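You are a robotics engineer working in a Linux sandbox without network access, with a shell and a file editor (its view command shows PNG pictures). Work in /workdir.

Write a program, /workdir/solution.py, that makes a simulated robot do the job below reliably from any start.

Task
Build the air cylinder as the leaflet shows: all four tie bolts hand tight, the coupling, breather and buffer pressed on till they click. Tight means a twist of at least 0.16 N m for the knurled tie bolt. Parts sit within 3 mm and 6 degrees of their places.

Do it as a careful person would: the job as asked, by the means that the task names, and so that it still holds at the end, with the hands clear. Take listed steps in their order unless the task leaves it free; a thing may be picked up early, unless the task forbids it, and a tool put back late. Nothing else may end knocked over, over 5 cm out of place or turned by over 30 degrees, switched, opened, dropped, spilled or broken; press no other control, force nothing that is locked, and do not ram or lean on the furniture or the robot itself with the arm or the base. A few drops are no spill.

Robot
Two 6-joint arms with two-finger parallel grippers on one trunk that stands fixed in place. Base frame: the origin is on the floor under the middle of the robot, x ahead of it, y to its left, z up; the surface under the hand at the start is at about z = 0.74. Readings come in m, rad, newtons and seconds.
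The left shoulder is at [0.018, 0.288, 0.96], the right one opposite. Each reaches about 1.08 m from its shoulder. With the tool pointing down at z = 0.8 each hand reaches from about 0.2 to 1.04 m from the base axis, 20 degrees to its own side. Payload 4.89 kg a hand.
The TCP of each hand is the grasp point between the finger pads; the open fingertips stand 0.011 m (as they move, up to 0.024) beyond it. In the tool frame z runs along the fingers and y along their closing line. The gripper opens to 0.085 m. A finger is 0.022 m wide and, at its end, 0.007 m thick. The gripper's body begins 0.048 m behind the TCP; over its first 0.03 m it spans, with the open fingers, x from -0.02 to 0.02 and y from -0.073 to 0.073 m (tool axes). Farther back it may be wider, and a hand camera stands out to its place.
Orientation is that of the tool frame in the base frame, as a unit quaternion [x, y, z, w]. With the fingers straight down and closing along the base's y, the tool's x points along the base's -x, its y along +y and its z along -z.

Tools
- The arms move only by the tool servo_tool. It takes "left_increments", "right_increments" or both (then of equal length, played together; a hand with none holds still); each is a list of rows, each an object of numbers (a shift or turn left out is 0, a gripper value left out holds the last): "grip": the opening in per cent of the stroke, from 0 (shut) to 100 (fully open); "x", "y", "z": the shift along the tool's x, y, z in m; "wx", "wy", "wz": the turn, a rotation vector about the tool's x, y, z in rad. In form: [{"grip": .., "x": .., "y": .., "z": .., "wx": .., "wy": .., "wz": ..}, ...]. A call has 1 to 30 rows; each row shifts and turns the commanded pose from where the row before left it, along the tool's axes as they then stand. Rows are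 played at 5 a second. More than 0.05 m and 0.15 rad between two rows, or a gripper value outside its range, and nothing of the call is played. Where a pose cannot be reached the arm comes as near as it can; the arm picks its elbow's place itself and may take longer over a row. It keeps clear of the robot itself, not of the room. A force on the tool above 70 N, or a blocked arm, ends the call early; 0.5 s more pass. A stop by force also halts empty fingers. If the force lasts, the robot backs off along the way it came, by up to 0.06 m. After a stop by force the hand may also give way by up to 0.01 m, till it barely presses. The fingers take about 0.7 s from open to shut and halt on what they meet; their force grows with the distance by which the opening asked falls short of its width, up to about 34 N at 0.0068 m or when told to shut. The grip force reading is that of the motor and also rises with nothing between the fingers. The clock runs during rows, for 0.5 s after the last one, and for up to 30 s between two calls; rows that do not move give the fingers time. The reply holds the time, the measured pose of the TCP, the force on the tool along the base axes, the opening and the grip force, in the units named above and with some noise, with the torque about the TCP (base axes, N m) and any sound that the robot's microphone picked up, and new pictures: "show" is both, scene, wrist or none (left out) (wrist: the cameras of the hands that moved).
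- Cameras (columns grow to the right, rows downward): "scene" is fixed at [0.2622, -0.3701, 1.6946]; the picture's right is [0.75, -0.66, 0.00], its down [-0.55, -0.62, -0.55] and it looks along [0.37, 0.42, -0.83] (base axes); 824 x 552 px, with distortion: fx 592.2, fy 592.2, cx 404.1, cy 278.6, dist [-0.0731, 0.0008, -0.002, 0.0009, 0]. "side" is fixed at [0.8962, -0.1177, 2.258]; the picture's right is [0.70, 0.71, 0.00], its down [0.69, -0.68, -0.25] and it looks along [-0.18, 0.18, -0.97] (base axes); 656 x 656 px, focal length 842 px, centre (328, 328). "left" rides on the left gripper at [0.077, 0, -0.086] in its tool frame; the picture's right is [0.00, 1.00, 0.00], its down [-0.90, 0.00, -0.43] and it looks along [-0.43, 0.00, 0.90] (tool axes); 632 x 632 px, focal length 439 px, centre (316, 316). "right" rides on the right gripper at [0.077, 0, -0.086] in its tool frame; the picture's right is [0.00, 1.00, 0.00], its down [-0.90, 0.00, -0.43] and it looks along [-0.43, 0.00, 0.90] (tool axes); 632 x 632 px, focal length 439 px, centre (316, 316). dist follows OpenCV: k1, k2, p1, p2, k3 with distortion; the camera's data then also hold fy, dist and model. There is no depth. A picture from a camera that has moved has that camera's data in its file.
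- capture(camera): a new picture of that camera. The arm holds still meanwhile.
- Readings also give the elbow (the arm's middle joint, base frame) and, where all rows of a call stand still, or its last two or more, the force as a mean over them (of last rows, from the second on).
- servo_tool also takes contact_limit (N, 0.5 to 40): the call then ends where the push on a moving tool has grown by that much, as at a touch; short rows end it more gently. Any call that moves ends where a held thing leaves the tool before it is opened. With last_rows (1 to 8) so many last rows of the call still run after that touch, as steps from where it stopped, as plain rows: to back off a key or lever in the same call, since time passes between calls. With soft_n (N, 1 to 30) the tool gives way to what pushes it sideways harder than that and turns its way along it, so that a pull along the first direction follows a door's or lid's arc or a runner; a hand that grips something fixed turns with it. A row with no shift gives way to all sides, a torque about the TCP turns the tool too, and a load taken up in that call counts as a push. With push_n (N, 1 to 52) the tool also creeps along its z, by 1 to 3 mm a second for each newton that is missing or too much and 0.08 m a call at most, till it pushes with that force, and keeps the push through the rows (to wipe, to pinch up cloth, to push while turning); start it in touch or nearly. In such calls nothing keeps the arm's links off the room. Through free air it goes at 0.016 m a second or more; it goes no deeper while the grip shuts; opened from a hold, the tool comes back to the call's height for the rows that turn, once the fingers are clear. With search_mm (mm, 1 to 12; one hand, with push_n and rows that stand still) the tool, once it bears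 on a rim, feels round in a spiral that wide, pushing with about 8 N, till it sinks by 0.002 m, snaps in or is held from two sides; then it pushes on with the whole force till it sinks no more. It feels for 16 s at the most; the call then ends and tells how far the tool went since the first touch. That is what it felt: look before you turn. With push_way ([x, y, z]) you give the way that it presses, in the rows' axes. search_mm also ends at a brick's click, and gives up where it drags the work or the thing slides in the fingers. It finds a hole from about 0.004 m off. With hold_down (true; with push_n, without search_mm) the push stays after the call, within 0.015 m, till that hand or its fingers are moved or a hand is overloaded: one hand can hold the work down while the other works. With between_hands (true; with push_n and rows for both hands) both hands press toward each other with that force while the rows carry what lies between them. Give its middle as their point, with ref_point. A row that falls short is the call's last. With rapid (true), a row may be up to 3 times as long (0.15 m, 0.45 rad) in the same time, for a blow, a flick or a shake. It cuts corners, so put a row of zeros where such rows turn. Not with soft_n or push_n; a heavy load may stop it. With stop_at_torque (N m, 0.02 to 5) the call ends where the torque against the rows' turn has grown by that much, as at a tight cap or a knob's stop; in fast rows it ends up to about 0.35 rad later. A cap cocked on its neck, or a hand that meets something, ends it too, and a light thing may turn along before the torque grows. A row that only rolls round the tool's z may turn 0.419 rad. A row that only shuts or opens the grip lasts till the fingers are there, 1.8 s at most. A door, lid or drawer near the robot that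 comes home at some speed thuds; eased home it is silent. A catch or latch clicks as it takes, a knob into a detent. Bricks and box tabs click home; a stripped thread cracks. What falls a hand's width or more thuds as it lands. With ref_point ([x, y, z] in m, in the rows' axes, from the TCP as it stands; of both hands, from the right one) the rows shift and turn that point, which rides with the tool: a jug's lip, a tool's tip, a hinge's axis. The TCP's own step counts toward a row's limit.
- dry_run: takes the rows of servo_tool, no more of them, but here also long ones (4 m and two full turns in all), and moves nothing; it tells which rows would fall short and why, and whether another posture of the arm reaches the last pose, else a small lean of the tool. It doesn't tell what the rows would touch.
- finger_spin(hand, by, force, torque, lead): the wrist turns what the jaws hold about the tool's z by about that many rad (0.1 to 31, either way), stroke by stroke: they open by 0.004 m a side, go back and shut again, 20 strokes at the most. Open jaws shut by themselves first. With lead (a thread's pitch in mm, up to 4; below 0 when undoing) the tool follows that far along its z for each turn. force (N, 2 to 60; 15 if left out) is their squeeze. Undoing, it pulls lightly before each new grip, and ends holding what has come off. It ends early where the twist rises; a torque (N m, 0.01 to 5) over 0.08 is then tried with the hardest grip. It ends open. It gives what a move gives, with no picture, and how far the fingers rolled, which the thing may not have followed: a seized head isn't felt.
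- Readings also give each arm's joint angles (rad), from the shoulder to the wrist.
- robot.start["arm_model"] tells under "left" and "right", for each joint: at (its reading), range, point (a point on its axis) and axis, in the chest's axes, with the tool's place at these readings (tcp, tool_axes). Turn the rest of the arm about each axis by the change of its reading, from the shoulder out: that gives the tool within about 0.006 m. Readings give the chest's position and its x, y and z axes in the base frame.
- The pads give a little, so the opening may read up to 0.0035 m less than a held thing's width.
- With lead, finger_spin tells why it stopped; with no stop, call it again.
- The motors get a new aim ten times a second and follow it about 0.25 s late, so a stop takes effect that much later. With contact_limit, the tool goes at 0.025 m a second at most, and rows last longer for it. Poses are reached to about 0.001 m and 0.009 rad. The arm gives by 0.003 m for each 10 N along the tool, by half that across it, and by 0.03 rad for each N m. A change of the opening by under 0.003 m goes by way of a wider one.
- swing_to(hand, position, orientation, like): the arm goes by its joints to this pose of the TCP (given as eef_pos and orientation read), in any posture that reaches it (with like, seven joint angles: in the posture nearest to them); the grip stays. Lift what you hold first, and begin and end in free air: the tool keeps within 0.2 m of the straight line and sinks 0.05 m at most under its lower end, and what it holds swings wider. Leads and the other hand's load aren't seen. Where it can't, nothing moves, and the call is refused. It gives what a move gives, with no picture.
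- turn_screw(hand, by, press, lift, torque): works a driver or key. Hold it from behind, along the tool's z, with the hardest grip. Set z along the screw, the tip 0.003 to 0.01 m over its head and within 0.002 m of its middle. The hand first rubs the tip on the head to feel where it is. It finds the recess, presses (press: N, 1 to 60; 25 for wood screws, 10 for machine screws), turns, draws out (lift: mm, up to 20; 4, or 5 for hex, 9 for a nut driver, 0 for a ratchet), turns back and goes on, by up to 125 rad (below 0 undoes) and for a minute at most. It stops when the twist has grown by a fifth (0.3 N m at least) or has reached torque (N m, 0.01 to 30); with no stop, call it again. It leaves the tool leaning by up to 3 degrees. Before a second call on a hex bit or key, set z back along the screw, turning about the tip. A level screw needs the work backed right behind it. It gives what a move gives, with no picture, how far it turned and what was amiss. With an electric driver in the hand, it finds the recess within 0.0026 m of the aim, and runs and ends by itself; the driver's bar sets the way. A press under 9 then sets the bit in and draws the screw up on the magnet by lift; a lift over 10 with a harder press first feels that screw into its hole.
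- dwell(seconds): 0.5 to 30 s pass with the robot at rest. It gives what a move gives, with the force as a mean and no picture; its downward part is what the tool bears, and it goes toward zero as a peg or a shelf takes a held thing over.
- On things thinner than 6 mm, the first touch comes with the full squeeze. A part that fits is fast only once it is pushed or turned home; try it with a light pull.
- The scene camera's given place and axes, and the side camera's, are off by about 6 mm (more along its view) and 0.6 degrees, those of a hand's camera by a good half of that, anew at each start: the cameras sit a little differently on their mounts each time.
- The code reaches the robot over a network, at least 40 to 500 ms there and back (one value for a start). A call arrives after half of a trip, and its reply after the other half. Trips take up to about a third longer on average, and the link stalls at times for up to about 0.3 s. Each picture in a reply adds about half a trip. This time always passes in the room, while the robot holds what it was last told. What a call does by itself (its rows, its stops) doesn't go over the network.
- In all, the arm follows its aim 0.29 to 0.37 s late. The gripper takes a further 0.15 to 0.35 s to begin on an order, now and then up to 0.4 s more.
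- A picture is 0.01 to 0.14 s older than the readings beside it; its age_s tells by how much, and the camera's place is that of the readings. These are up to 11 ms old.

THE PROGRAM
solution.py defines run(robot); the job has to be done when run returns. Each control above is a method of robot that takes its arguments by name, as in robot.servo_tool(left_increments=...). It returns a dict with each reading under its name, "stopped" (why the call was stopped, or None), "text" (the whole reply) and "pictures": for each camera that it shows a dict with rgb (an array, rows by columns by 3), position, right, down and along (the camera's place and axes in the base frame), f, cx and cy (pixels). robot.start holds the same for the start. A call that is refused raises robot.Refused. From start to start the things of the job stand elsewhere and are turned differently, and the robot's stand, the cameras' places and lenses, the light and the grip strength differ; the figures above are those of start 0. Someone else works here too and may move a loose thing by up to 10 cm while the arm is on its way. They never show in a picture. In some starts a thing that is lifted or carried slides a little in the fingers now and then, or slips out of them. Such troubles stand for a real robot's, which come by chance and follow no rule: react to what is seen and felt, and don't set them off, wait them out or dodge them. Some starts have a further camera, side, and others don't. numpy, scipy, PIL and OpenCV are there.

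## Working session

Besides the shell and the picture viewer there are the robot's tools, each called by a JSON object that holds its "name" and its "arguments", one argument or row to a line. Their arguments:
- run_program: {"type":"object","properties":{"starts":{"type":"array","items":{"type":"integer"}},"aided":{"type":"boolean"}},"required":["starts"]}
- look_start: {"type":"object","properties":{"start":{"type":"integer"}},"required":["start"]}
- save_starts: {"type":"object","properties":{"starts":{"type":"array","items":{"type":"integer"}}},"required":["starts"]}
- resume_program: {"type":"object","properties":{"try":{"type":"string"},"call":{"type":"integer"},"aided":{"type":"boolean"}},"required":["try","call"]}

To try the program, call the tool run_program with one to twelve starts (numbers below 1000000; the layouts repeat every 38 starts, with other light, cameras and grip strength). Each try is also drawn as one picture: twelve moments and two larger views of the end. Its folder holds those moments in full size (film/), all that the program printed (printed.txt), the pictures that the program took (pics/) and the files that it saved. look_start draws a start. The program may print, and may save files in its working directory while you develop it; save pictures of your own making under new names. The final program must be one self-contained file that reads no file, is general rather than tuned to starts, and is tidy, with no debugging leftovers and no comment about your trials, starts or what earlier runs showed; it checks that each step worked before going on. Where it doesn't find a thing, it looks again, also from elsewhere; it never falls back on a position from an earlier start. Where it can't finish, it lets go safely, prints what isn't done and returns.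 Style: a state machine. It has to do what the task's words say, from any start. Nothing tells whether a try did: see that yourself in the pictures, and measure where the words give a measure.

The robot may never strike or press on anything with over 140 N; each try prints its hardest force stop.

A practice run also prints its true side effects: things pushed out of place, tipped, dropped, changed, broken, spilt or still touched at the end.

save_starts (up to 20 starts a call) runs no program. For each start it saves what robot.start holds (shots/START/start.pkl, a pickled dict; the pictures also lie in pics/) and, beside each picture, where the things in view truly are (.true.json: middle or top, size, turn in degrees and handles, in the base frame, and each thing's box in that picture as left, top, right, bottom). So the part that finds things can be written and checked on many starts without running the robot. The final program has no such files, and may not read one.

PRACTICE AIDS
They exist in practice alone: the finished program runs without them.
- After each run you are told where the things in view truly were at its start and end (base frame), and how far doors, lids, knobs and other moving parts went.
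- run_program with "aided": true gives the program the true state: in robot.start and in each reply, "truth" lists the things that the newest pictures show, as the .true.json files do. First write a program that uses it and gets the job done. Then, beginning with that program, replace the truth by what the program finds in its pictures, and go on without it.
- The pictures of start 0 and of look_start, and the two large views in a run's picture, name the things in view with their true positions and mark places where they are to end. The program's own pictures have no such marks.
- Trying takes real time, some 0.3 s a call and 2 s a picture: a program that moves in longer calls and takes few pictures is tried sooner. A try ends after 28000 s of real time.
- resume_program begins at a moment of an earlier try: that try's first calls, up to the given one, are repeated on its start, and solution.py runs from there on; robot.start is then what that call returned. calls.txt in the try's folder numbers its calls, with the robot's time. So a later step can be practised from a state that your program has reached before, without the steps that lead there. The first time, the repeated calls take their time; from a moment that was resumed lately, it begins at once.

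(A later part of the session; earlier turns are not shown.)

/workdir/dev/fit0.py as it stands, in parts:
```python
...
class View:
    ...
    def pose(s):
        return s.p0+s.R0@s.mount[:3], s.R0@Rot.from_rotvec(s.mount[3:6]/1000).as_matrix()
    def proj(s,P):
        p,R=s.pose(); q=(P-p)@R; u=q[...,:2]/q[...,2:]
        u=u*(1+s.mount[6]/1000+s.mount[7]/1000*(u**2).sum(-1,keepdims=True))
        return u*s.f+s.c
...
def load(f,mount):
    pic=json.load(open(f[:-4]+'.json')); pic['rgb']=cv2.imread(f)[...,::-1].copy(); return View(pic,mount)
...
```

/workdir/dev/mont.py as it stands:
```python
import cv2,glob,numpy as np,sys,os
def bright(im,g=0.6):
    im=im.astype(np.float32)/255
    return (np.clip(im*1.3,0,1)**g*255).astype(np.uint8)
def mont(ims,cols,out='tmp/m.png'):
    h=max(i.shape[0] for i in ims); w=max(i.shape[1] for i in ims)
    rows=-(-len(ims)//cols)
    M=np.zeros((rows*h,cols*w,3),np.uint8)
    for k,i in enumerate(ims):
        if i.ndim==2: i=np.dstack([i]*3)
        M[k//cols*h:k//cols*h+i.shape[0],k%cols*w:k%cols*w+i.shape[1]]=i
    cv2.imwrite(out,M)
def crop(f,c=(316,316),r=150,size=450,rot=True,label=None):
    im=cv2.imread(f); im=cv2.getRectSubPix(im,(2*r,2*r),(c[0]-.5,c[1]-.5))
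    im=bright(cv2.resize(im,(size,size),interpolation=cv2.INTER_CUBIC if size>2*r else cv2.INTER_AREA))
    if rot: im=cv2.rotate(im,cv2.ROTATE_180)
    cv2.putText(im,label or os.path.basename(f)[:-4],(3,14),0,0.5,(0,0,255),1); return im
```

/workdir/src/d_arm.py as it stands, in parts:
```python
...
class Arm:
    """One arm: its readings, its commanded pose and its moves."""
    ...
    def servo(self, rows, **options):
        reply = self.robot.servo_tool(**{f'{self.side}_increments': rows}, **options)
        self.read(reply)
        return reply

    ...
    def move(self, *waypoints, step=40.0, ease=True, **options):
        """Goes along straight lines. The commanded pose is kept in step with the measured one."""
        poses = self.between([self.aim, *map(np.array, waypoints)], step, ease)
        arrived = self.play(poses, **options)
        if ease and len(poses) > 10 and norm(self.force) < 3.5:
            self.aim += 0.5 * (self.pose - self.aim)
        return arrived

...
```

{"name": "run_program", "arguments": {
  "starts": [0,1,2,3,7,9,10,13,16,19,24,27],
  "aided": true
}}

```text
start 0: the program ran to its end; ended at 83 s after 45 calls; force stops 0; side effects: none; picture: runs/014_start0/film.png
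truly, at the start (base frame, m): cushion ring middle [0.692, -0.249, 0.766], turned -84.0 degrees; cylinder barrel middle [0.652, 0.037, 0.782], turned -165.0 degrees; piston middle [0.641, 0.288, 0.798], turned -4.0 degrees; stop tube middle [0.671, 0.462, 0.751], turned 80.0 degrees; return spring middle [0.675, 0.383, 0.767], turned 155.0 degrees; cylinder head middle [0.817, 0.457, 0.755], turned -24.0 degrees; rod bush middle [0.894, -0.043, 0.748], turned 3.0 degrees; knurled tie bolt middle [0.816, -0.161, 0.81], turned -96.0 degrees; knurled tie bolt middle [0.813, -0.211, 0.81], turned -96.0 degrees; knurled tie bolt middle [0.807, -0.263, 0.81], turned -96.0 degrees; knurled tie bolt middle [0.802, -0.311, 0.81], turned -96.0 degrees; inlet coupling middle [0.671, -0.051, 0.758], turned 125.0 degrees; breather middle [0.65, -0.378, 0.755], turned 5.0 degrees; rod buffer middle [0.766, -0.088, 0.748], turned -147.0 degrees; fittings board middle [0.689, -0.224, 0.754], turned -84.0 degrees; bolt stand middle [0.809, -0.237, 0.765], turned -96.0 degrees
truly, at the end (base frame, m): cushion ring middle [0.692, -0.249, 0.766], turned -84.0 degrees; cylinder barrel middle [0.652, 0.037, 0.782], turned -165.0 degrees; piston middle [0.641, 0.288, 0.798], turned -4.0 degrees; stop tube middle [0.671, 0.462, 0.751], turned 80.0 degrees; return spring middle [0.675, 0.383, 0.767], turned 155.0 degrees; cylinder head middle [0.817, 0.457, 0.755], turned -24.0 degrees; rod bush middle [0.894, -0.043, 0.748], turned 3.0 degrees; knurled tie bolt middle [0.816, -0.161, 0.81], turned -96.0 degrees; knurled tie bolt middle [0.813, -0.211, 0.81], turned -96.0 degrees; knurled tie bolt middle [0.807, -0.263, 0.81], turned -96.0 degrees; knurled tie bolt middle [0.802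, -0.311, 0.81], turned -96.0 degrees; inlet coupling middle [0.671, -0.051, 0.758], turned 125.0 degrees; breather middle [0.65, -0.378, 0.755], turned 5.0 degrees; rod buffer middle [0.766, -0.088, 0.748], turned -147.0 degrees; fittings board middle [0.689, -0.224, 0.754], turned -84.0 degrees; bolt stand middle [0.809, -0.237, 0.765], turned -96.0 degrees

start 1: the program ran to its end; ended at 75 s after 45 calls; force stops 0; side effects: none; picture: runs/014_start1/film.png
truly, at the start (base frame, m): cushion ring middle [0.769, -0.275, 0.766], turned -93.0 degrees; cylinder barrel middle [0.703, 0.402, 0.782], turned -153.0 degrees; piston middle [0.788, 0.334, 0.798], turned 154.0 degrees; stop tube middle [0.768, 0.16, 0.751], turned -148.0 degrees; return spring middle [0.713, 0.176, 0.767], turned 149.0 degrees; cylinder head middle [0.932, 0.155, 0.755], turned -175.0 degrees; rod bush middle [0.98, -0.252, 0.748], turned 82.0 degrees; knurled tie bolt middle [0.863, -0.171, 0.81], turned -87.0 degrees; knurled tie bolt middle [0.867, -0.221, 0.81], turned -87.0 degrees; knurled tie bolt middle [0.869, -0.273, 0.81], turned -87.0 degrees; knurled tie bolt middle [0.871, -0.321, 0.81], turned -87.0 degrees; inlet coupling middle [0.707, -0.016, 0.758], turned 60.0 degrees; breather middle [0.682, -0.392, 0.755], turned -68.0 degrees; rod buffer middle [0.83, 0.178, 0.748], turned -174.0 degrees; cylinder base middle [0.85, 0.0, 0.758], turned -90.0 degrees; fittings board middle [0.77, -0.25, 0.754], turned -93.0 degrees
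truly, at the end (base frame, m): cushion ring middle [0.769, -0.275, 0.766], turned -93.0 degrees; cylinder barrel middle [0.703, 0.402, 0.782], turned -153.0 degrees; piston middle [0.788, 0.334, 0.798], turned 154.0 degrees; stop tube middle [0.768, 0.16, 0.751], turned -148.0 degrees; return spring middle [0.713, 0.176, 0.767], turned 149.0 degrees; cylinder head middle [0.932, 0.155, 0.755], turned -175.0 degrees; rod bush middle [0.98, -0.252, 0.748], turned 82.0 degrees; knurled tie bolt middle [0.863, -0.171, 0.81], turned -87.0 degrees; knurled tie bolt middle [0.867, -0.221, 0.81], turned -87.0 degrees; knurled tie bolt middle [0.869, -0.273, 0.81], turned -87.0 degrees; knurled tie bolt middle [0.871, -0.321, 0.81], turned -87.0 degrees; inlet coupling middle [0.707, -0.016, 0.758], turned 60.0 degrees; breather middle [0.682, -0.392, 0.755], turned -68.0 degrees; rod buffer middle [0.83, 0.178, 0.748], turned -174.0 degrees; fittings board middle [0.77, -0.25, 0.754], turned -93.0 degrees

start 2: the program ran to its end; ended at 69 s after 45 calls; force stops 0; side effects: none; picture: runs/014_start2/film.png
truly, at the start (base frame, m): cushion ring middle [0.774, -0.442, 0.766], turned -95.0 degrees; cylinder barrel middle [0.715, 0.041, 0.782], turned -111.0 degrees; piston middle [0.726, 0.176, 0.798], turned -11.0 degrees; stop tube middle [0.896, 0.014, 0.751], turned -159.0 degrees; return spring middle [0.805, 0.244, 0.767], turned 158.0 degrees; cylinder head middle [1.025, 0.115, 0.755], turned -93.0 degrees; rod bush middle [0.673, -0.31, 0.748], turned -145.0 degrees; knurled tie bolt middle [0.949, -0.329, 0.81], turned -106.0 degrees; knurled tie bolt middle [0.937, -0.378, 0.81], turned -106.0 degrees; knurled tie bolt middle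 [0.923, -0.429, 0.81], turned -106.0 degrees; knurled tie bolt middle [0.91, -0.474, 0.81], turned -106.0 degrees; inlet coupling middle [0.956, -0.205, 0.758], turned 158.0 degrees; breather middle [0.863, -0.574, 0.755], turned -85.0 degrees; rod buffer middle [0.82, 0.019, 0.748], turned 92.0 degrees; fittings board middle [0.776, -0.418, 0.754], turned -95.0 degrees; cylinder base middle [0.85, -0.1, 0.758], turned -90.0 degrees
truly, at the end (base frame, m): cushion ring middle [0.774, -0.442, 0.766], turned -95.0 degrees; cylinder barrel middle [0.715, 0.041, 0.782], turned -111.0 degrees; piston middle [0.726, 0.176, 0.798], turned -11.0 degrees; stop tube middle [0.896, 0.014, 0.751], turned -159.0 degrees; return spring middle [0.805, 0.244, 0.767], turned 158.0 degrees; cylinder head middle [1.025, 0.115, 0.755], turned -93.0 degrees; rod bush middle [0.673, -0.31, 0.748], turned -145.0 degrees; knurled tie bolt middle [0.949, -0.329, 0.81], turned -106.0 degrees; knurled tie bolt middle [0.937, -0.378, 0.81], turned -106.0 degrees; knurled tie bolt middle [0.923, -0.429, 0.81], turned -106.0 degrees; knurled tie bolt middle [0.91, -0.474, 0.81], turned -106.0 degrees; inlet coupling middle [0.956, -0.205, 0.758], turned 158.0 degrees; breather middle [0.863, -0.574, 0.755], turned -85.0 degrees; rod buffer middle [0.82, 0.019, 0.748], turned 92.0 degrees; fittings board middle [0.776, -0.418, 0.754], turned -95.0 degrees
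short [660, 540, 1040, 0, -10, 0] True
short [850, 540, 1040, 0, 5, 0] True

start 3: the program ran to its end; ended at 77 s after 45 calls; force stops 0; side effects: none; picture: runs/014_start3/film.png
truly, at the start (base frame, m): cushion ring middle [0.741, -0.196, 0.766], turned -86.0 degrees; cylinder barrel middle [0.805, 0.41, 0.782], turned -136.0 degrees; piston middle [0.729, 0.245, 0.798], turned 138.0 degrees; stop tube middle [0.958, 0.232, 0.751], turned -96.0 degrees; return spring middle [0.813, 0.565, 0.767], turned 50.0 degrees; cylinder head middle [0.947, 0.454, 0.755], turned -153.0 degrees; rod bush middle [0.908, -0.036, 0.748], turned 45.0 degrees; knurled tie bolt middle [0.894, -0.123, 0.81], turned -101.0 degrees; knurled tie bolt middle [0.886, -0.173, 0.81], turned -101.0 degrees; knurled tie bolt middle [0.875, -0.224, 0.81], turned -101.0 degrees; knurled tie bolt middle [0.866, -0.271, 0.81], turned -101.0 degrees; inlet coupling middle [0.969, -0.218, 0.758], turned 131.0 degrees; breather middle [0.659, -0.167, 0.755], turned -121.0 degrees; rod buffer middle [0.819, 0.226, 0.748], turned -76.0 degrees; fittings board middle [0.739, -0.171, 0.754], turned -86.0 degrees; cylinder base middle [0.85, 0.1, 0.758], turned -90.0 degrees
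truly, at the end (base frame, m): cushion ring middle [0.741, -0.196, 0.766], turned -86.0 degrees; cylinder barrel middle [0.805, 0.41, 0.782], turned -136.0 degrees; piston middle [0.729, 0.245, 0.798], turned 138.0 degrees; stop tube middle [0.958, 0.232, 0.751], turned -96.0 degrees; return spring middle [0.813, 0.565, 0.767], turned 50.0 degrees; cylinder head middle [0.947, 0.454, 0.755], turned -153.0 degrees; rod bush middle [0.908, -0.036, 0.748], turned 45.0 degrees; knurled tie bolt middle [0.894, -0.123, 0.81], turned -101.0 degrees; knurled tie bolt middle [0.886, -0.173, 0.81], turned -101.0 degrees; knurled tie bolt middle [0.875, -0.224, 0.81], turned -101.0 degrees; knurled tie bolt middle [0.866, -0.271, 0.81], turned -101.0 degrees; inlet coupling middle [0.969, -0.218, 0.758], turned 131.0 degrees; breather middle [0.659, -0.167, 0.755], turned -121.0 degrees; rod buffer middle [0.819, 0.226, 0.748], turned -76.0 degrees; fittings board middle [0.739, -0.171, 0.754], turned -86.0 degrees

start 7: the program ran to its end; ended at 81 s after 45 calls; force stops 0; side effects: none; picture: runs/014_start7/film.png
truly, at the start (base frame, m): cushion ring middle [0.716, -0.356, 0.766], turned -93.0 degrees; cylinder barrel middle [0.95, -0.015, 0.782], turned 14.0 degrees; piston middle [0.634, 0.2, 0.798], turned 150.0 degrees; stop tube middle [0.79, 0.161, 0.751], turned 70.0 degrees; return spring middle [0.785, 0.235, 0.767], turned 94.0 degrees; cylinder head middle [0.769, 0.389, 0.755], turned 22.0 degrees; rod bush middle [0.611, -0.052, 0.748], turned 54.0 degrees; knurled tie bolt middle [0.81, -0.213, 0.81], turned -92.0 degrees; knurled tie bolt middle [0.81, -0.263, 0.81], turned -92.0 degrees; knurled tie bolt middle [0.807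, -0.315, 0.81], turned -92.0 degrees; knurled tie bolt middle [0.805, -0.363, 0.81], turned -92.0 degrees; inlet coupling middle [0.692, -0.173, 0.758], turned -84.0 degrees; breather middle [0.97, -0.376, 0.755], turned -112.0 degrees; rod buffer middle [0.959, -0.271, 0.748], turned 74.0 degrees; fittings board middle [0.718, -0.331, 0.754], turned -93.0 degrees; bolt stand middle [0.808, -0.289, 0.765], turned -92.0 degrees
truly, at the end (base frame, m): cushion ring middle [0.716, -0.356, 0.766], turned -93.0 degrees; cylinder barrel middle [0.95, -0.015, 0.782], turned 14.0 degrees; piston middle [0.634, 0.2, 0.798], turned 150.0 degrees; stop tube middle [0.79, 0.161, 0.751], turned 70.0 degrees; return spring middle [0.785, 0.235, 0.767], turned 94.0 degrees; cylinder head middle [0.769, 0.389, 0.755], turned 22.0 degrees; rod bush middle [0.611, -0.052, 0.748], turned 54.0 degrees; knurled tie bolt middle [0.81, -0.213, 0.81], turned -92.0 degrees; knurled tie bolt middle [0.81, -0.263, 0.81], turned -92.0 degrees; knurled tie bolt middle [0.807, -0.315, 0.81], turned -92.0 degrees; knurled tie bolt middle [0.805, -0.363, 0.81], turned -92.0 degrees; inlet coupling middle [0.692, -0.173, 0.758], turned -84.0 degrees; breather middle [0.97, -0.376, 0.755], turned -112.0 degrees; rod buffer middle [0.959, -0.271, 0.748], turned 74.0 degrees; fittings board middle [0.718, -0.331, 0.754], turned -93.0 degrees; bolt stand middle [0.808, -0.289, 0.765], turned -92.0 degrees

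start 9: the program ran to its end; ended at 81 s after 45 calls; force stops 0; side effects: none; picture: runs/014_start9/film.png
truly, at the start (base frame, m): cushion ring middle [0.822, -0.406, 0.766], turned -94.0 degrees; cylinder barrel middle [0.913, 0.181, 0.782], turned -20.0 degrees; piston middle [0.821, 0.122, 0.798], turned 31.0 degrees; stop tube middle [0.741, 0.327, 0.751], turned -91.0 degrees; return spring middle [0.763, 0.28, 0.767], turned -139.0 degrees; cylinder head middle [1.1, 0.273, 0.755], turned 89.0 degrees; rod bush middle [0.785, -0.147, 0.748], turned 122.0 degrees; knurled tie bolt middle [0.925, -0.304, 0.81], turned -93.0 degrees; knurled tie bolt middle [0.924, -0.354, 0.81], turned -93.0 degrees; knurled tie bolt middle [0.922, -0.406, 0.81], turned -93.0 degrees; knurled tie bolt middle [0.92, -0.454, 0.81], turned -93.0 degrees; inlet coupling middle [0.731, 0.003, 0.758], turned 68.0 degrees; breather middle [0.736, -0.139, 0.755], turned -146.0 degrees; rod buffer middle [0.961, -0.22, 0.748], turned 99.0 degrees; fittings board middle [0.824, -0.381, 0.754], turned -94.0 degrees
truly, at the end (base frame, m): cushion ring middle [0.822, -0.406, 0.766], turned -94.0 degrees; cylinder barrel middle [0.913, 0.181, 0.782], turned -20.0 degrees; piston middle [0.821, 0.122, 0.798], turned 31.0 degrees; stop tube middle [0.741, 0.327, 0.751], turned -91.0 degrees; return spring middle [0.763, 0.28, 0.767], turned -139.0 degrees; cylinder head middle [1.1, 0.273, 0.755], turned 89.0 degrees; rod bush middle [0.785, -0.147, 0.748], turned 122.0 degrees; knurled tie bolt middle [0.925, -0.304, 0.81], turned -93.0 degrees; knurled tie bolt middle [0.924, -0.354, 0.81], turned -93.0 degrees; knurled tie bolt middle [0.922,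 -0.406, 0.81], turned -93.0 degrees; knurled tie bolt middle [0.92, -0.454, 0.81], turned -93.0 degrees; inlet coupling middle [0.731, 0.003, 0.758], turned 68.0 degrees; breather middle [0.736, -0.139, 0.755], turned -146.0 degrees; rod buffer middle [0.961, -0.22, 0.748], turned 99.0 degrees; fittings board middle [0.824, -0.381, 0.754], turned -94.0 degrees

start 10: the program ran to its end; ended at 78 s after 45 calls; force stops 0; side effects: none; picture: runs/014_start10/film.png
truly, at the start (base frame, m): cushion ring middle [0.741, -0.235, 0.766], turned -87.0 degrees; cylinder barrel middle [0.85, 0.568, 0.782], turned -18.0 degrees; piston middle [0.939, 0.234, 0.798], turned -56.0 degrees; stop tube middle [0.674, 0.226, 0.751], turned -85.0 degrees; return spring middle [0.803, 0.328, 0.767], turned 132.0 degrees; cylinder head middle [0.896, 0.335, 0.755], turned -121.0 degrees; rod bush middle [0.931, -0.056, 0.748], turned 125.0 degrees; knurled tie bolt middle [0.878, -0.157, 0.81], turned -100.0 degrees; knurled tie bolt middle [0.87, -0.207, 0.81], turned -100.0 degrees; knurled tie bolt middle [0.861, -0.258, 0.81], turned -100.0 degrees; knurled tie bolt middle [0.852, -0.305, 0.81], turned -100.0 degrees; inlet coupling middle [0.766, -0.04, 0.758], turned 44.0 degrees; breather middle [1.002, 0.02, 0.755], turned 9.0 degrees; rod buffer middle [0.703, 0.123, 0.748], turned 125.0 degrees; fittings board middle [0.74, -0.21, 0.754], turned -87.0 degrees; cylinder base middle [0.85, 0.1, 0.758], turned -90.0 degrees
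truly, at the end (base frame, m): cushion ring middle [0.741, -0.235, 0.766], turned -87.0 degrees; cylinder barrel middle [0.85, 0.568, 0.782], turned -18.0 degrees; piston middle [0.939, 0.234, 0.798], turned -56.0 degrees; stop tube middle [0.674, 0.226, 0.751], turned -85.0 degrees; return spring middle [0.803, 0.328, 0.767], turned 132.0 degrees; cylinder head middle [0.896, 0.335, 0.755], turned -121.0 degrees; rod bush middle [0.931, -0.056, 0.748], turned 125.0 degrees; knurled tie bolt middle [0.878, -0.157, 0.81], turned -100.0 degrees; knurled tie bolt middle [0.87, -0.207, 0.81], turned -100.0 degrees; knurled tie bolt middle [0.861, -0.258, 0.81], turned -100.0 degrees; knurled tie bolt middle [0.852, -0.305, 0.81], turned -100.0 degrees; inlet coupling middle [0.766, -0.04, 0.758], turned 44.0 degrees; breather middle [1.002, 0.02, 0.755], turned 9.0 degrees; rod buffer middle [0.703, 0.123, 0.748], turned 125.0 degrees; fittings board middle [0.74, -0.21, 0.754], turned -87.0 degrees

start 13: the program ran to its end; ended at 76 s after 45 calls; force stops 0; side effects: none; picture: runs/014_start13/film.png
truly, at the start (base frame, m): cushion ring middle [0.693, -0.122, 0.766], turned -89.0 degrees; cylinder barrel middle [0.625, 0.377, 0.782], turned 21.0 degrees; piston middle [0.87, 0.383, 0.798], turned -60.0 degrees; stop tube middle [0.652, 0.19, 0.751], turned 65.0 degrees; return spring middle [0.715, 0.504, 0.767], turned -54.0 degrees; cylinder head middle [0.953, 0.493, 0.755], turned -42.0 degrees; rod bush middle [0.825, -0.219, 0.748], turned 177.0 degrees; knurled tie bolt middle [0.826, -0.002, 0.81], turned -92.0 degrees; knurled tie bolt middle [0.826, -0.052, 0.81], turned -92.0 degrees; knurled tie bolt middle [0.823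, -0.104, 0.81], turned -92.0 degrees; knurled tie bolt middle [0.822, -0.152, 0.81], turned -92.0 degrees; inlet coupling middle [0.913, 0.174, 0.758], turned -5.0 degrees; breather middle [0.912, 0.031, 0.755], turned 39.0 degrees; rod buffer middle [0.654, 0.265, 0.748], turned 39.0 degrees; fittings board middle [0.693, -0.097, 0.754], turned -89.0 degrees; bolt stand middle [0.824, -0.078, 0.765], turned -92.0 degrees
truly, at the end (base frame, m): cushion ring middle [0.693, -0.122, 0.766], turned -89.0 degrees; cylinder barrel middle [0.625, 0.377, 0.782], turned 21.0 degrees; piston middle [0.87, 0.383, 0.798], turned -60.0 degrees; stop tube middle [0.652, 0.19, 0.751], turned 65.0 degrees; return spring middle [0.715, 0.504, 0.767], turned -54.0 degrees; cylinder head middle [0.953, 0.493, 0.755], turned -42.0 degrees; rod bush middle [0.825, -0.219, 0.748], turned 177.0 degrees; knurled tie bolt middle [0.826, -0.002, 0.81], turned -92.0 degrees; knurled tie bolt middle [0.826, -0.052, 0.81], turned -92.0 degrees; knurled tie bolt middle [0.823, -0.104, 0.81], turned -92.0 degrees; knurled tie bolt middle [0.822, -0.152, 0.81], turned -92.0 degrees; inlet coupling middle [0.913, 0.174, 0.758], turned -5.0 degrees; breather middle [0.912, 0.031, 0.755], turned 39.0 degrees; rod buffer middle [0.654, 0.265, 0.748], turned 39.0 degrees; cylinder base middle [0.8, 0.2, 0.758], turned -90.0 degrees

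start 16: the program ran to its end; ended at 77 s after 45 calls; force stops 0; side effects: none; picture: runs/014_start16/film.png
truly, at the start (base frame, m): cushion ring middle [0.666, -0.272, 0.766], turned -86.0 degrees; cylinder barrel middle [0.691, 0.239, 0.782], turned 137.0 degrees; piston middle [0.826, 0.39, 0.798], turned -134.0 degrees; stop tube middle [0.755, 0.208, 0.751], turned -4.0 degrees; return spring middle [0.627, 0.485, 0.767], turned 143.0 degrees; cylinder head middle [0.664, 0.053, 0.755], turned -26.0 degrees; rod bush middle [0.907, -0.348, 0.748], turned -97.0 degrees; knurled tie bolt middle [0.822, -0.15, 0.81], turned -95.0 degrees; knurled tie bolt middle [0.82, -0.2, 0.81], turned -95.0 degrees; knurled tie bolt middle [0.815, -0.252, 0.81], turned -95.0 degrees; knurled tie bolt middle [0.812, -0.3, 0.81], turned -95.0 degrees; inlet coupling middle [0.952, -0.24, 0.758], turned 92.0 degrees; breather middle [0.689, -0.034, 0.755], turned 19.0 degrees; rod buffer middle [0.786, -0.363, 0.748], turned 98.0 degrees; fittings board middle [0.664, -0.247, 0.754], turned -86.0 degrees; cylinder base middle [0.8, 0.05, 0.758], turned -90.0 degrees
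truly, at the end (base frame, m): cushion ring middle [0.666, -0.272, 0.766], turned -86.0 degrees; cylinder barrel middle [0.691, 0.239, 0.782], turned 137.0 degrees; piston middle [0.826, 0.39, 0.798], turned -134.0 degrees; stop tube middle [0.755, 0.208, 0.751], turned -4.0 degrees; return spring middle [0.627, 0.485, 0.767], turned 143.0 degrees; cylinder head middle [0.664, 0.053, 0.755], turned -26.0 degrees; rod bush middle [0.907, -0.348, 0.748], turned -97.0 degrees; knurled tie bolt middle [0.822, -0.15, 0.81], turned -95.0 degrees; knurled tie bolt middle [0.82, -0.2, 0.81], turned -95.0 degrees; knurled tie bolt middle [0.815, -0.252, 0.81], turned -95.0 degrees; knurled tie bolt middle [0.812, -0.3, 0.81], turned -95.0 degrees; inlet coupling middle [0.952, -0.24, 0.758], turned 92.0 degrees; breather middle [0.689, -0.034, 0.755], turned 19.0 degrees; rod buffer middle [0.786, -0.363, 0.748], turned 98.0 degrees; fittings board middle [0.664, -0.247, 0.754], turned -86.0 degrees; bolt stand middle [0.817, -0.226, 0.765], turned -95.0 degrees

start 19: the program ran to its end; ended at 94 s after 45 calls; force stops 0; side effects: none; picture: runs/014_start19/film.png
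truly, at the start (base frame, m): cushion ring middle [0.781, -0.444, 0.766], turned -94.0 degrees; cylinder barrel middle [0.74, -0.059, 0.782], turned 98.0 degrees; piston middle [0.702, 0.247, 0.798], turned 1.0 degrees; stop tube middle [0.796, 0.027, 0.751], turned 7.0 degrees; return spring middle [0.959, 0.018, 0.767], turned 45.0 degrees; cylinder head middle [0.907, 0.189, 0.755], turned -175.0 degrees; rod bush middle [0.707, -0.512, 0.748], turned 0.0 degrees; knurled tie bolt middle [0.897, -0.337, 0.81], turned -98.0 degrees; knurled tie bolt middle [0.891, -0.387, 0.81], turned -98.0 degrees; knurled tie bolt middle [0.884, -0.438, 0.81], turned -98.0 degrees; knurled tie bolt middle [0.877, -0.486, 0.81], turned -98.0 degrees; inlet coupling middle [0.742, -0.174, 0.758], turned -35.0 degrees; breather middle [0.923, -0.281, 0.755], turned 115.0 degrees; rod buffer middle [0.964, -0.096, 0.748], turned -118.0 degrees; fittings board middle [0.782, -0.419, 0.754], turned -94.0 degrees; cylinder base middle [0.85, -0.1, 0.758], turned -90.0 degrees
truly, at the end (base frame, m): cushion ring middle [0.781, -0.444, 0.766], turned -94.0 degrees; cylinder barrel middle [0.74, -0.059, 0.782], turned 98.0 degrees; piston middle [0.702, 0.247, 0.798], turned 1.0 degrees; stop tube middle [0.796, 0.027, 0.751], turned 7.0 degrees; return spring middle [0.959, 0.018, 0.767], turned 45.0 degrees; cylinder head middle [0.907, 0.189, 0.755], turned -175.0 degrees; rod bush middle [0.707, -0.512, 0.748], turned 0.0 degrees; knurled tie bolt middle [0.897, -0.337, 0.81], turned -98.0 degrees; knurled tie bolt middle [0.891, -0.387, 0.81], turned -98.0 degrees; knurled tie bolt middle [0.884, -0.438, 0.81], turned -98.0 degrees; knurled tie bolt middle [0.877, -0.486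, 0.81], turned -98.0 degrees; inlet coupling middle [0.742, -0.174, 0.758], turned -35.0 degrees; breather middle [0.923, -0.281, 0.755], turned 115.0 degrees; rod buffer middle [0.964, -0.096, 0.748], turned -118.0 degrees; fittings board middle [0.782, -0.419, 0.754], turned -94.0 degrees
short [660, 540, 1040, 0, -10, 0] True
short [850, 540, 1040, 0, 5, 0] True

start 24: the program ran to its end; ended at 70 s after 45 calls; force stops 0; side effects: none; picture: runs/014_start24/film.png
truly, at the start (base frame, m): cushion ring middle [0.738, -0.052, 0.766], turned -103.0 degrees; cylinder barrel middle [0.795, 0.505, 0.782], turned -166.0 degrees; piston middle [0.698, 0.445, 0.798], turned 178.0 degrees; stop tube middle [0.947, 0.214, 0.751], turned -66.0 degrees; return spring middle [0.833, 0.361, 0.767], turned 89.0 degrees; cylinder head middle [0.658, 0.326, 0.755], turned 179.0 degrees; rod bush middle [0.809, -0.223, 0.748], turned -177.0 degrees; knurled tie bolt middle [0.864, 0.013, 0.81], turned -93.0 degrees; knurled tie bolt middle [0.863, -0.037, 0.81], turned -93.0 degrees; knurled tie bolt middle [0.86, -0.089, 0.81], turned -93.0 degrees; knurled tie bolt middle [0.857, -0.137, 0.81], turned -93.0 degrees; inlet coupling middle [0.844, 0.082, 0.758], turned 11.0 degrees; breather middle [0.851, -0.216, 0.755], turned 130.0 degrees; rod buffer middle [0.661, 0.13, 0.748], turned 170.0 degrees; cylinder base middle [0.8, 0.2, 0.758], turned -90.0 degrees; fittings board middle [0.744, -0.028, 0.754], turned -103.0 degrees
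truly, at the end (base frame, m): cushion ring middle [0.738, -0.052, 0.766], turned -103.0 degrees; cylinder barrel middle [0.795, 0.505, 0.782], turned -166.0 degrees; piston middle [0.698, 0.445, 0.798], turned 178.0 degrees; stop tube middle [0.947, 0.214, 0.751], turned -66.0 degrees; return spring middle [0.833, 0.361, 0.767], turned 89.0 degrees; cylinder head middle [0.658, 0.326, 0.755], turned 179.0 degrees; rod bush middle [0.809, -0.223, 0.748], turned -177.0 degrees; knurled tie bolt middle [0.864, 0.013, 0.81], turned -93.0 degrees; knurled tie bolt middle [0.863, -0.037, 0.81], turned -93.0 degrees; knurled tie bolt middle [0.86, -0.089, 0.81], turned -93.0 degrees; knurled tie bolt middle [0.857, -0.137, 0.81], turned -93.0 degrees; inlet coupling middle [0.844, 0.082, 0.758], turned 11.0 degrees; breather middle [0.851, -0.216, 0.755], turned 130.0 degrees; rod buffer middle [0.661, 0.13, 0.748], turned 170.0 degrees; cylinder base middle [0.8, 0.2, 0.758], turned -90.0 degrees

start 27: the program ran to its end; ended at 86 s after 45 calls; force stops 0; side effects: none; picture: runs/014_start27/film.png
truly, at the start (base frame, m): cushion ring middle [0.765, -0.255, 0.766], turned -90.0 degrees; cylinder barrel middle [0.712, 0.452, 0.782], turned -75.0 degrees; piston middle [0.918, 0.2, 0.798], turned 82.0 degrees; stop tube middle [0.783, 0.21, 0.751], turned 172.0 degrees; return spring middle [0.702, 0.221, 0.767], turned -141.0 degrees; cylinder head middle [0.879, 0.361, 0.755], turned 105.0 degrees; rod bush middle [0.672, 0.0, 0.748], turned -148.0 degrees; knurled tie bolt middle [0.862, -0.122, 0.81], turned -85.0 degrees; knurled tie bolt middle [0.868, -0.172, 0.81], turned -85.0 degrees; knurled tie bolt middle [0.872,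 -0.224, 0.81], turned -85.0 degrees; knurled tie bolt middle [0.877, -0.271, 0.81], turned -85.0 degrees; inlet coupling middle [0.961, 0.073, 0.758], turned -73.0 degrees; breather middle [0.726, -0.04, 0.755], turned -121.0 degrees; rod buffer middle [0.697, -0.32, 0.748], turned 76.0 degrees; fittings board middle [0.765, -0.23, 0.754], turned -90.0 degrees; bolt stand middle [0.869, -0.198, 0.765], turned -85.0 degrees
truly, at the end (base frame, m): cushion ring middle [0.765, -0.255, 0.766], turned -90.0 degrees; cylinder barrel middle [0.712, 0.452, 0.782], turned -75.0 degrees; piston middle [0.918, 0.2, 0.798], turned 82.0 degrees; stop tube middle [0.783, 0.21, 0.751], turned 172.0 degrees; return spring middle [0.702, 0.221, 0.767], turned -141.0 degrees; cylinder head middle [0.879, 0.361, 0.755], turned 105.0 degrees; rod bush middle [0.672, 0.0, 0.748], turned -148.0 degrees; knurled tie bolt middle [0.862, -0.122, 0.81], turned -85.0 degrees; knurled tie bolt middle [0.868, -0.172, 0.81], turned -85.0 degrees; knurled tie bolt middle [0.872, -0.224, 0.81], turned -85.0 degrees; knurled tie bolt middle [0.877, -0.271, 0.81], turned -85.0 degrees; inlet coupling middle [0.961, 0.073, 0.758], turned -73.0 degrees; breather middle [0.726, -0.04, 0.755], turned -121.0 degrees; rod buffer middle [0.697, -0.32, 0.748], turned 76.0 degrees; fittings board middle [0.765, -0.23, 0.754], turned -90.0 degrees
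```

```bash
df -h /workdir | tail -1
```

```text
/dev/vda        252G  2.4G   79G   3% /
```

```bash
cd /workdir; head -12 runs/014_start2/calls.txt | cut -c1-300; python - <<'E'
import pickle
for s in (2,19):
    st,log=pickle.load(open(f'runs/014_start{s}/data.pkl','rb'))
    for tag,h,r in log[1:5]: print(r['t'],r['left_eef_pos'],r['left_wrist_force'],r['left_elbow'],r['left_joint angles'])
for s in [0, 1, 2, 3, 7, 9, 10, 13, 16, 19, 24, 27]:
    st,log=pickle.load(open(f'runs/014_start{s}/data.pkl','rb'))
    T={t['name']:t for _,_,r in log for t in r['truth']}
    print(s,T['cylinder base']['centre'][:2],T['leaflet']['centre'],T['leaflet']['yaw'],len(T))
print(T.keys())
E
```

```text
1 1.3 s servo_tool
2 2.5 s servo_tool
3 2.6 s capture
4 4.5 s servo_tool
5 4.6 s capture
6 6.5 s servo_tool
7 6.5 s capture
8 7.5 s servo_tool
9 7.5 s capture
10 9.7 s servo_tool
11 9.7 s capture
12 11.6 s servo_toolTraceback (most recent call last):
  File "<stdin>", line 4, in <module>
KeyError: 't'
```

View /workdir/runs/014_start2/film.png

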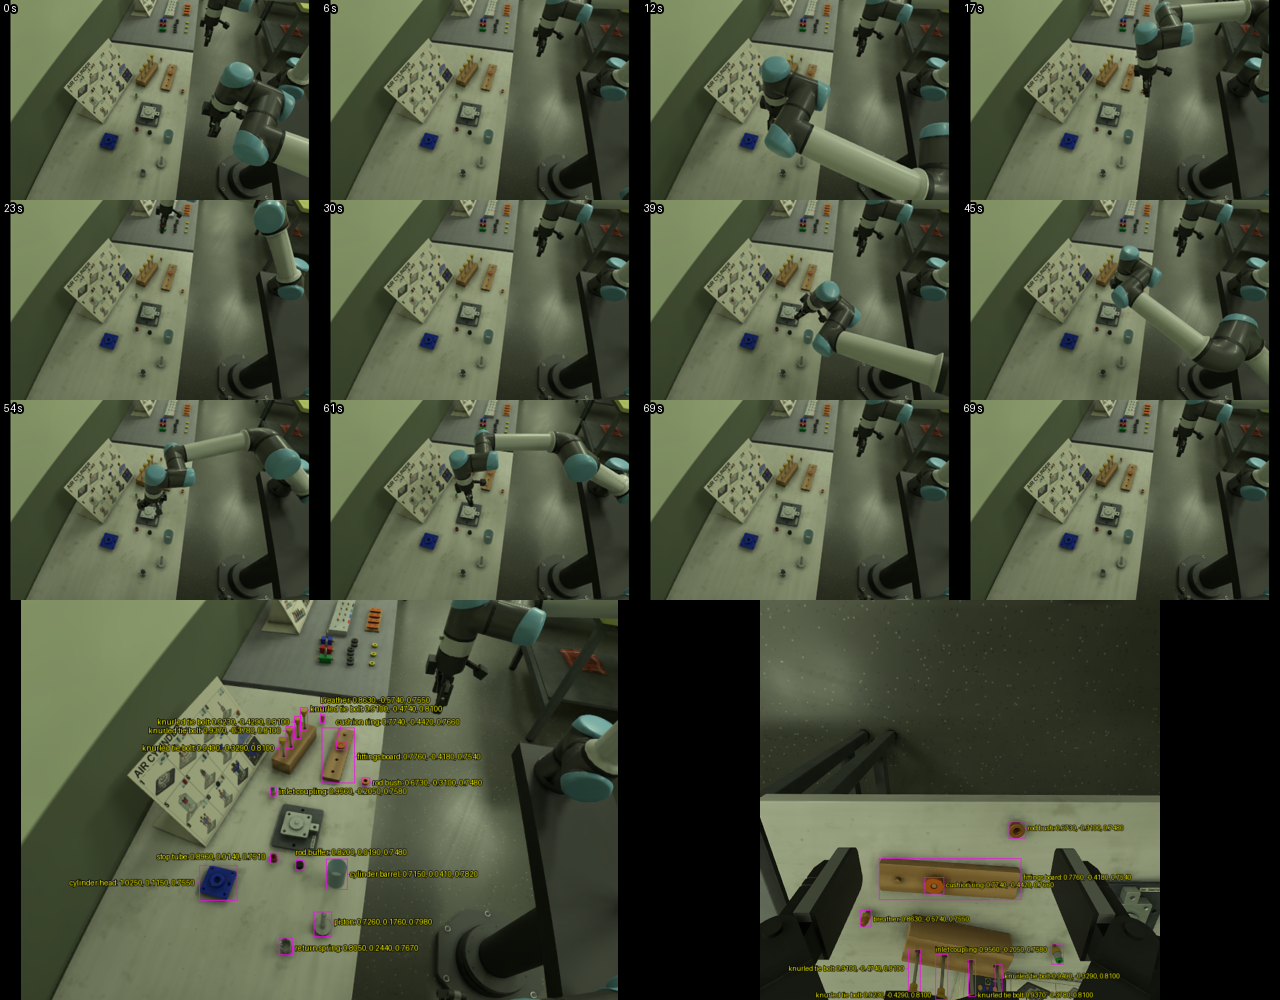

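```bash
cd /workdir; python - <<'E'
import pickle
for s in (2,19):
    st,log=pickle.load(open(f'runs/014_start{s}/data.pkl','rb'))
    print([k for k in log[0][2]])
    for tag,h,r in log[1:5]: print(r['pictures']['left']['position'],[r.get(k) for k in('left_eef_pos','left_wrist_force','left_elbow','left_joint angles')])
for s in [0, 1, 2, 3, 7, 9, 10, 13, 16, 19, 24, 27]:
    st,log=pickle.load(open(f'runs/014_start{s}/data.pkl','rb'))
    T={t['name']:t for _,_,r in log for t in r['truth']}
    print(s,T['cylinder base']['centre'][:2],T['leaflet']['centre'],T['leaflet']['yaw'],len(T))
print(T.keys())
import sys; sys.path.insert(0,'dev')
from mont import *
st,log=pickle.load(open(f'runs/014_start2/data.pkl','rb'))
mont([cv2.rotate(cv2.resize(bright(r['pictures'][h]['rgb'][...,::-1]),(380,380),interpolation=cv2.INTER_AREA),cv2.ROTATE_180) for _,h,r in log],5)
E
```

```text
['stopped', 'text', 'taken', 'truth', 'pictures']
[0.5988 0.3221 1.139 ] [None, None, None, None]
[0.5995 0.5025 1.1379] [None, None, None, None]
[0.6043 0.503  1.1383] [None, None, None, None]
[0.7676 0.3214 1.1189] [None, None, None, None]
['stopped', 'text', 'taken', 'truth', 'pictures']
[0.5987 0.3225 1.138 ] [None, None, None, None]
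[0.5988 0.5019 1.1388] [None, None, None, None]
[0.6101 0.5022 1.1403] [None, None, None, None]
[0.767  0.3225 1.1186] [None, None, None, None]
0 [0.8, 0.05] [1.083, 0.042, 0.873] -107.0 15
1 [0.85, 0.0] [1.109, 0.005, 0.873] -96.0 15
2 [0.85, -0.1] [1.155, -0.207, 0.873] -101.0 15
3 [0.85, 0.1] [1.132, 0.03, 0.873] -82.0 15
7 [0.8, 0.0] [1.135, -0.084, 0.873] -84.0 15
9 [0.9, -0.05] [1.206, -0.019, 0.873] -94.0 15
10 [0.85, 0.1] [1.157, 0.19, 0.873] -86.0 15
13 [0.8, 0.2] [1.064, 0.106, 0.873] -88.0 15Traceback (most recent call last):
  File "<stdin>", line 9, in <module>
KeyError: 'leaflet'
```

View /workdir/tmp/m.png

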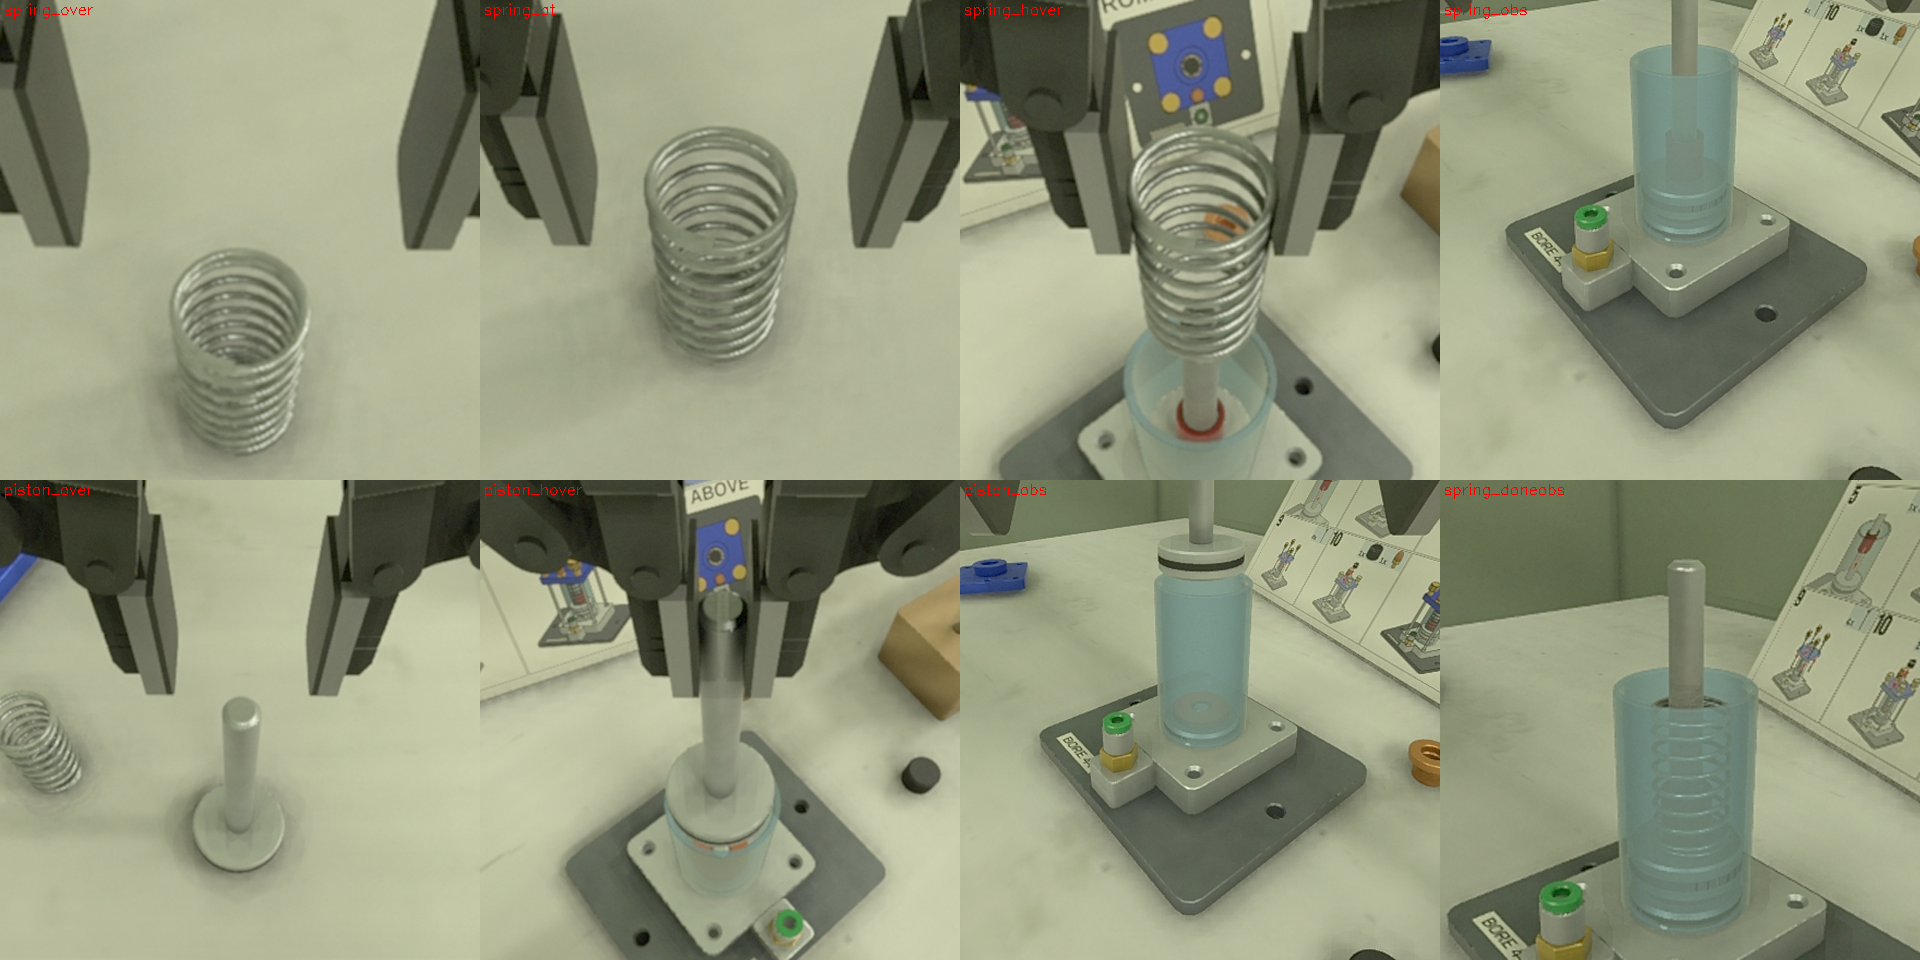

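```bash
cd /workdir; cat > tmp/t.py <<'E'
def run(robot):
    a,b=[Arm(robot,s) for s in ('left','right')]
    def ex(r): return [x[:400] for x in r['text'].split('\n') if not x.startswith(('left_','right_','chest','t:'))]
    a.move([660,440,1040,0,0,0]); b.move([660,-440,1040,0,0,0])
    print(ex(robot.dry_run(left_increments=[{'y':0.04}]*4)))
    print(ex(robot.dry_run(right_increments=[{'y':-0.2},{'y':-0.05},{'y':-0.05}])))
    r=a.servo([{'y':0.01}]*9); print(r['stopped'],ex(r),a.pose.round(),a.force)
    a.aim=a.pose.copy()
    a.move([660,440,840,0,0,0])
    r=a.servo([{'y':0.01}]*9); print(r['stopped'],ex(r),a.pose.round(),a.force)
    r=robot.dry_run(left_increments=[{'y':-0.04}]); print({k:v for k,v in r.items() if k not in('truth',)})
E
cat src/a_geometry.py src/d_arm.py tmp/t.py > solution.py
```

```text
(no output)
```

{"name": "run_program", "arguments": {
  "starts": [2],
  "aided": true
}}

```text
start 2: the program ran to its end; ended at 16 s after 8 calls; force stops 0; side effects: none; picture: runs/015_start2/film.png
truly, at the start (base frame, m): cushion ring middle [0.774, -0.442, 0.766], turned -95.0 degrees; cylinder barrel middle [0.715, 0.041, 0.782], turned -111.0 degrees; piston middle [0.726, 0.176, 0.798], turned -11.0 degrees; stop tube middle [0.896, 0.014, 0.751], turned -159.0 degrees; return spring middle [0.805, 0.244, 0.767], turned 158.0 degrees; cylinder head middle [1.025, 0.115, 0.755], turned -93.0 degrees; rod bush middle [0.673, -0.31, 0.748], turned -145.0 degrees; knurled tie bolt middle [0.949, -0.329, 0.81], turned -106.0 degrees; knurled tie bolt middle [0.937, -0.378, 0.81], turned -106.0 degrees; knurled tie bolt middle [0.923, -0.429, 0.81], turned -106.0 degrees; knurled tie bolt middle [0.91, -0.474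, 0.81], turned -106.0 degrees; inlet coupling middle [0.956, -0.205, 0.758], turned 158.0 degrees; breather middle [0.863, -0.574, 0.755], turned -85.0 degrees; rod buffer middle [0.82, 0.019, 0.748], turned 92.0 degrees; fittings board middle [0.776, -0.418, 0.754], turned -95.0 degrees; cylinder base middle [0.85, -0.1, 0.758], turned -90.0 degrees
truly, at the end (base frame, m): cushion ring middle [0.774, -0.442, 0.766], turned -95.0 degrees; cylinder barrel middle [0.715, 0.041, 0.782], turned -111.0 degrees; piston middle [0.726, 0.176, 0.798], turned -11.0 degrees; stop tube middle [0.896, 0.014, 0.751], turned -159.0 degrees; return spring middle [0.805, 0.244, 0.767], turned 158.0 degrees; cylinder head middle [1.025, 0.115, 0.755], turned -93.0 degrees; rod bush middle [0.673, -0.31, 0.748], turned -145.0 degrees; knurled tie bolt middle [0.949, -0.329, 0.81], turned -106.0 degrees; knurled tie bolt middle [0.937, -0.378, 0.81], turned -106.0 degrees; knurled tie bolt middle [0.923, -0.429, 0.81], turned -106.0 degrees; knurled tie bolt middle [0.91, -0.474, 0.81], turned -106.0 degrees; inlet coupling middle [0.956, -0.205, 0.758], turned 158.0 degrees; breather middle [0.863, -0.574, 0.755], turned -85.0 degrees; rod buffer middle [0.82, 0.019, 0.748], turned 92.0 degrees; fittings board middle [0.776, -0.418, 0.754], turned -95.0 degrees; bolt stand middle [0.929, -0.403, 0.765], turned -106.0 degrees
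['every row is in reach']
['every row is in reach']
stopped in row 9 (left hand): the arm was blocked (forearm on something outside); the commanded pose is now the measured one ["left joints allow a turn about the tool's z of: [2.618, -3.316]", 'the left forearm leant on something, up to 71 N', 'hardest press of base, trunk or arm so far: 70 N', 'stops so far: 1', 'stopped in row 9 (left hand): the arm was blocked (forearm on something outside); the commanded pose is now the measured one'] [ 6.600e+02  4.950e+02  1.038e+03 -1.000e+00 -0.000e+00  0.000e+00] [-0.3 -0.1  0.1]
stopped in row 9 (left hand): the arm was blocked (forearm on something outside); the commanded pose is now the measured one ["left joints allow a turn about the tool's z of: [2.618, -3.316]", 'the left forearm leant on something, up to 101 N', 'hardest press of base, trunk or arm so far: 97 N', 'stops so far: 2', 'stopped in row 9 (left hand): the arm was blocked (forearm on something outside); the commanded pose is now the measured one'] [660. 495. 839.  -1.  -0.   0.] [ 0.  -0.1 -1. ]
{'stopped': None, 'text': 'every row is in reach', 'every row is in reach': '', 'pictures': {}}
```

```bash
cd /workdir; python - <<'E'
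import pickle,sys; sys.path.insert(0,'dev')
from mont import *
from fit0 import View
st,log=pickle.load(open(f'runs/014_start2/data.pkl','rb'))
ims=[]
for i in (2,4,5,8,9,12,13,14,15,19):
    _,h,r=log[i]; v=View(r['pictures'][h],np.zeros(8)); im=bright(v.rgb[...,::-1]).copy()
    for y,z,c in((650,0,(0,0,255)),(525,740,(255,0,0)),(-712,740,(255,0,0))):
        for x in range(500,1400,40):
            P=np.array([x,y,z]); 
            if (P-v.p0)@v.R0[:,2]>10: cv2.circle(im,tuple(v.proj(P).astype(int).tolist()),2,c,-1)
    ims.append(cv2.rotate(cv2.resize(im,(380,380),interpolation=cv2.INTER_AREA),cv2.ROTATE_180))
mont(ims,5)
E
```

```text
(no output)
```

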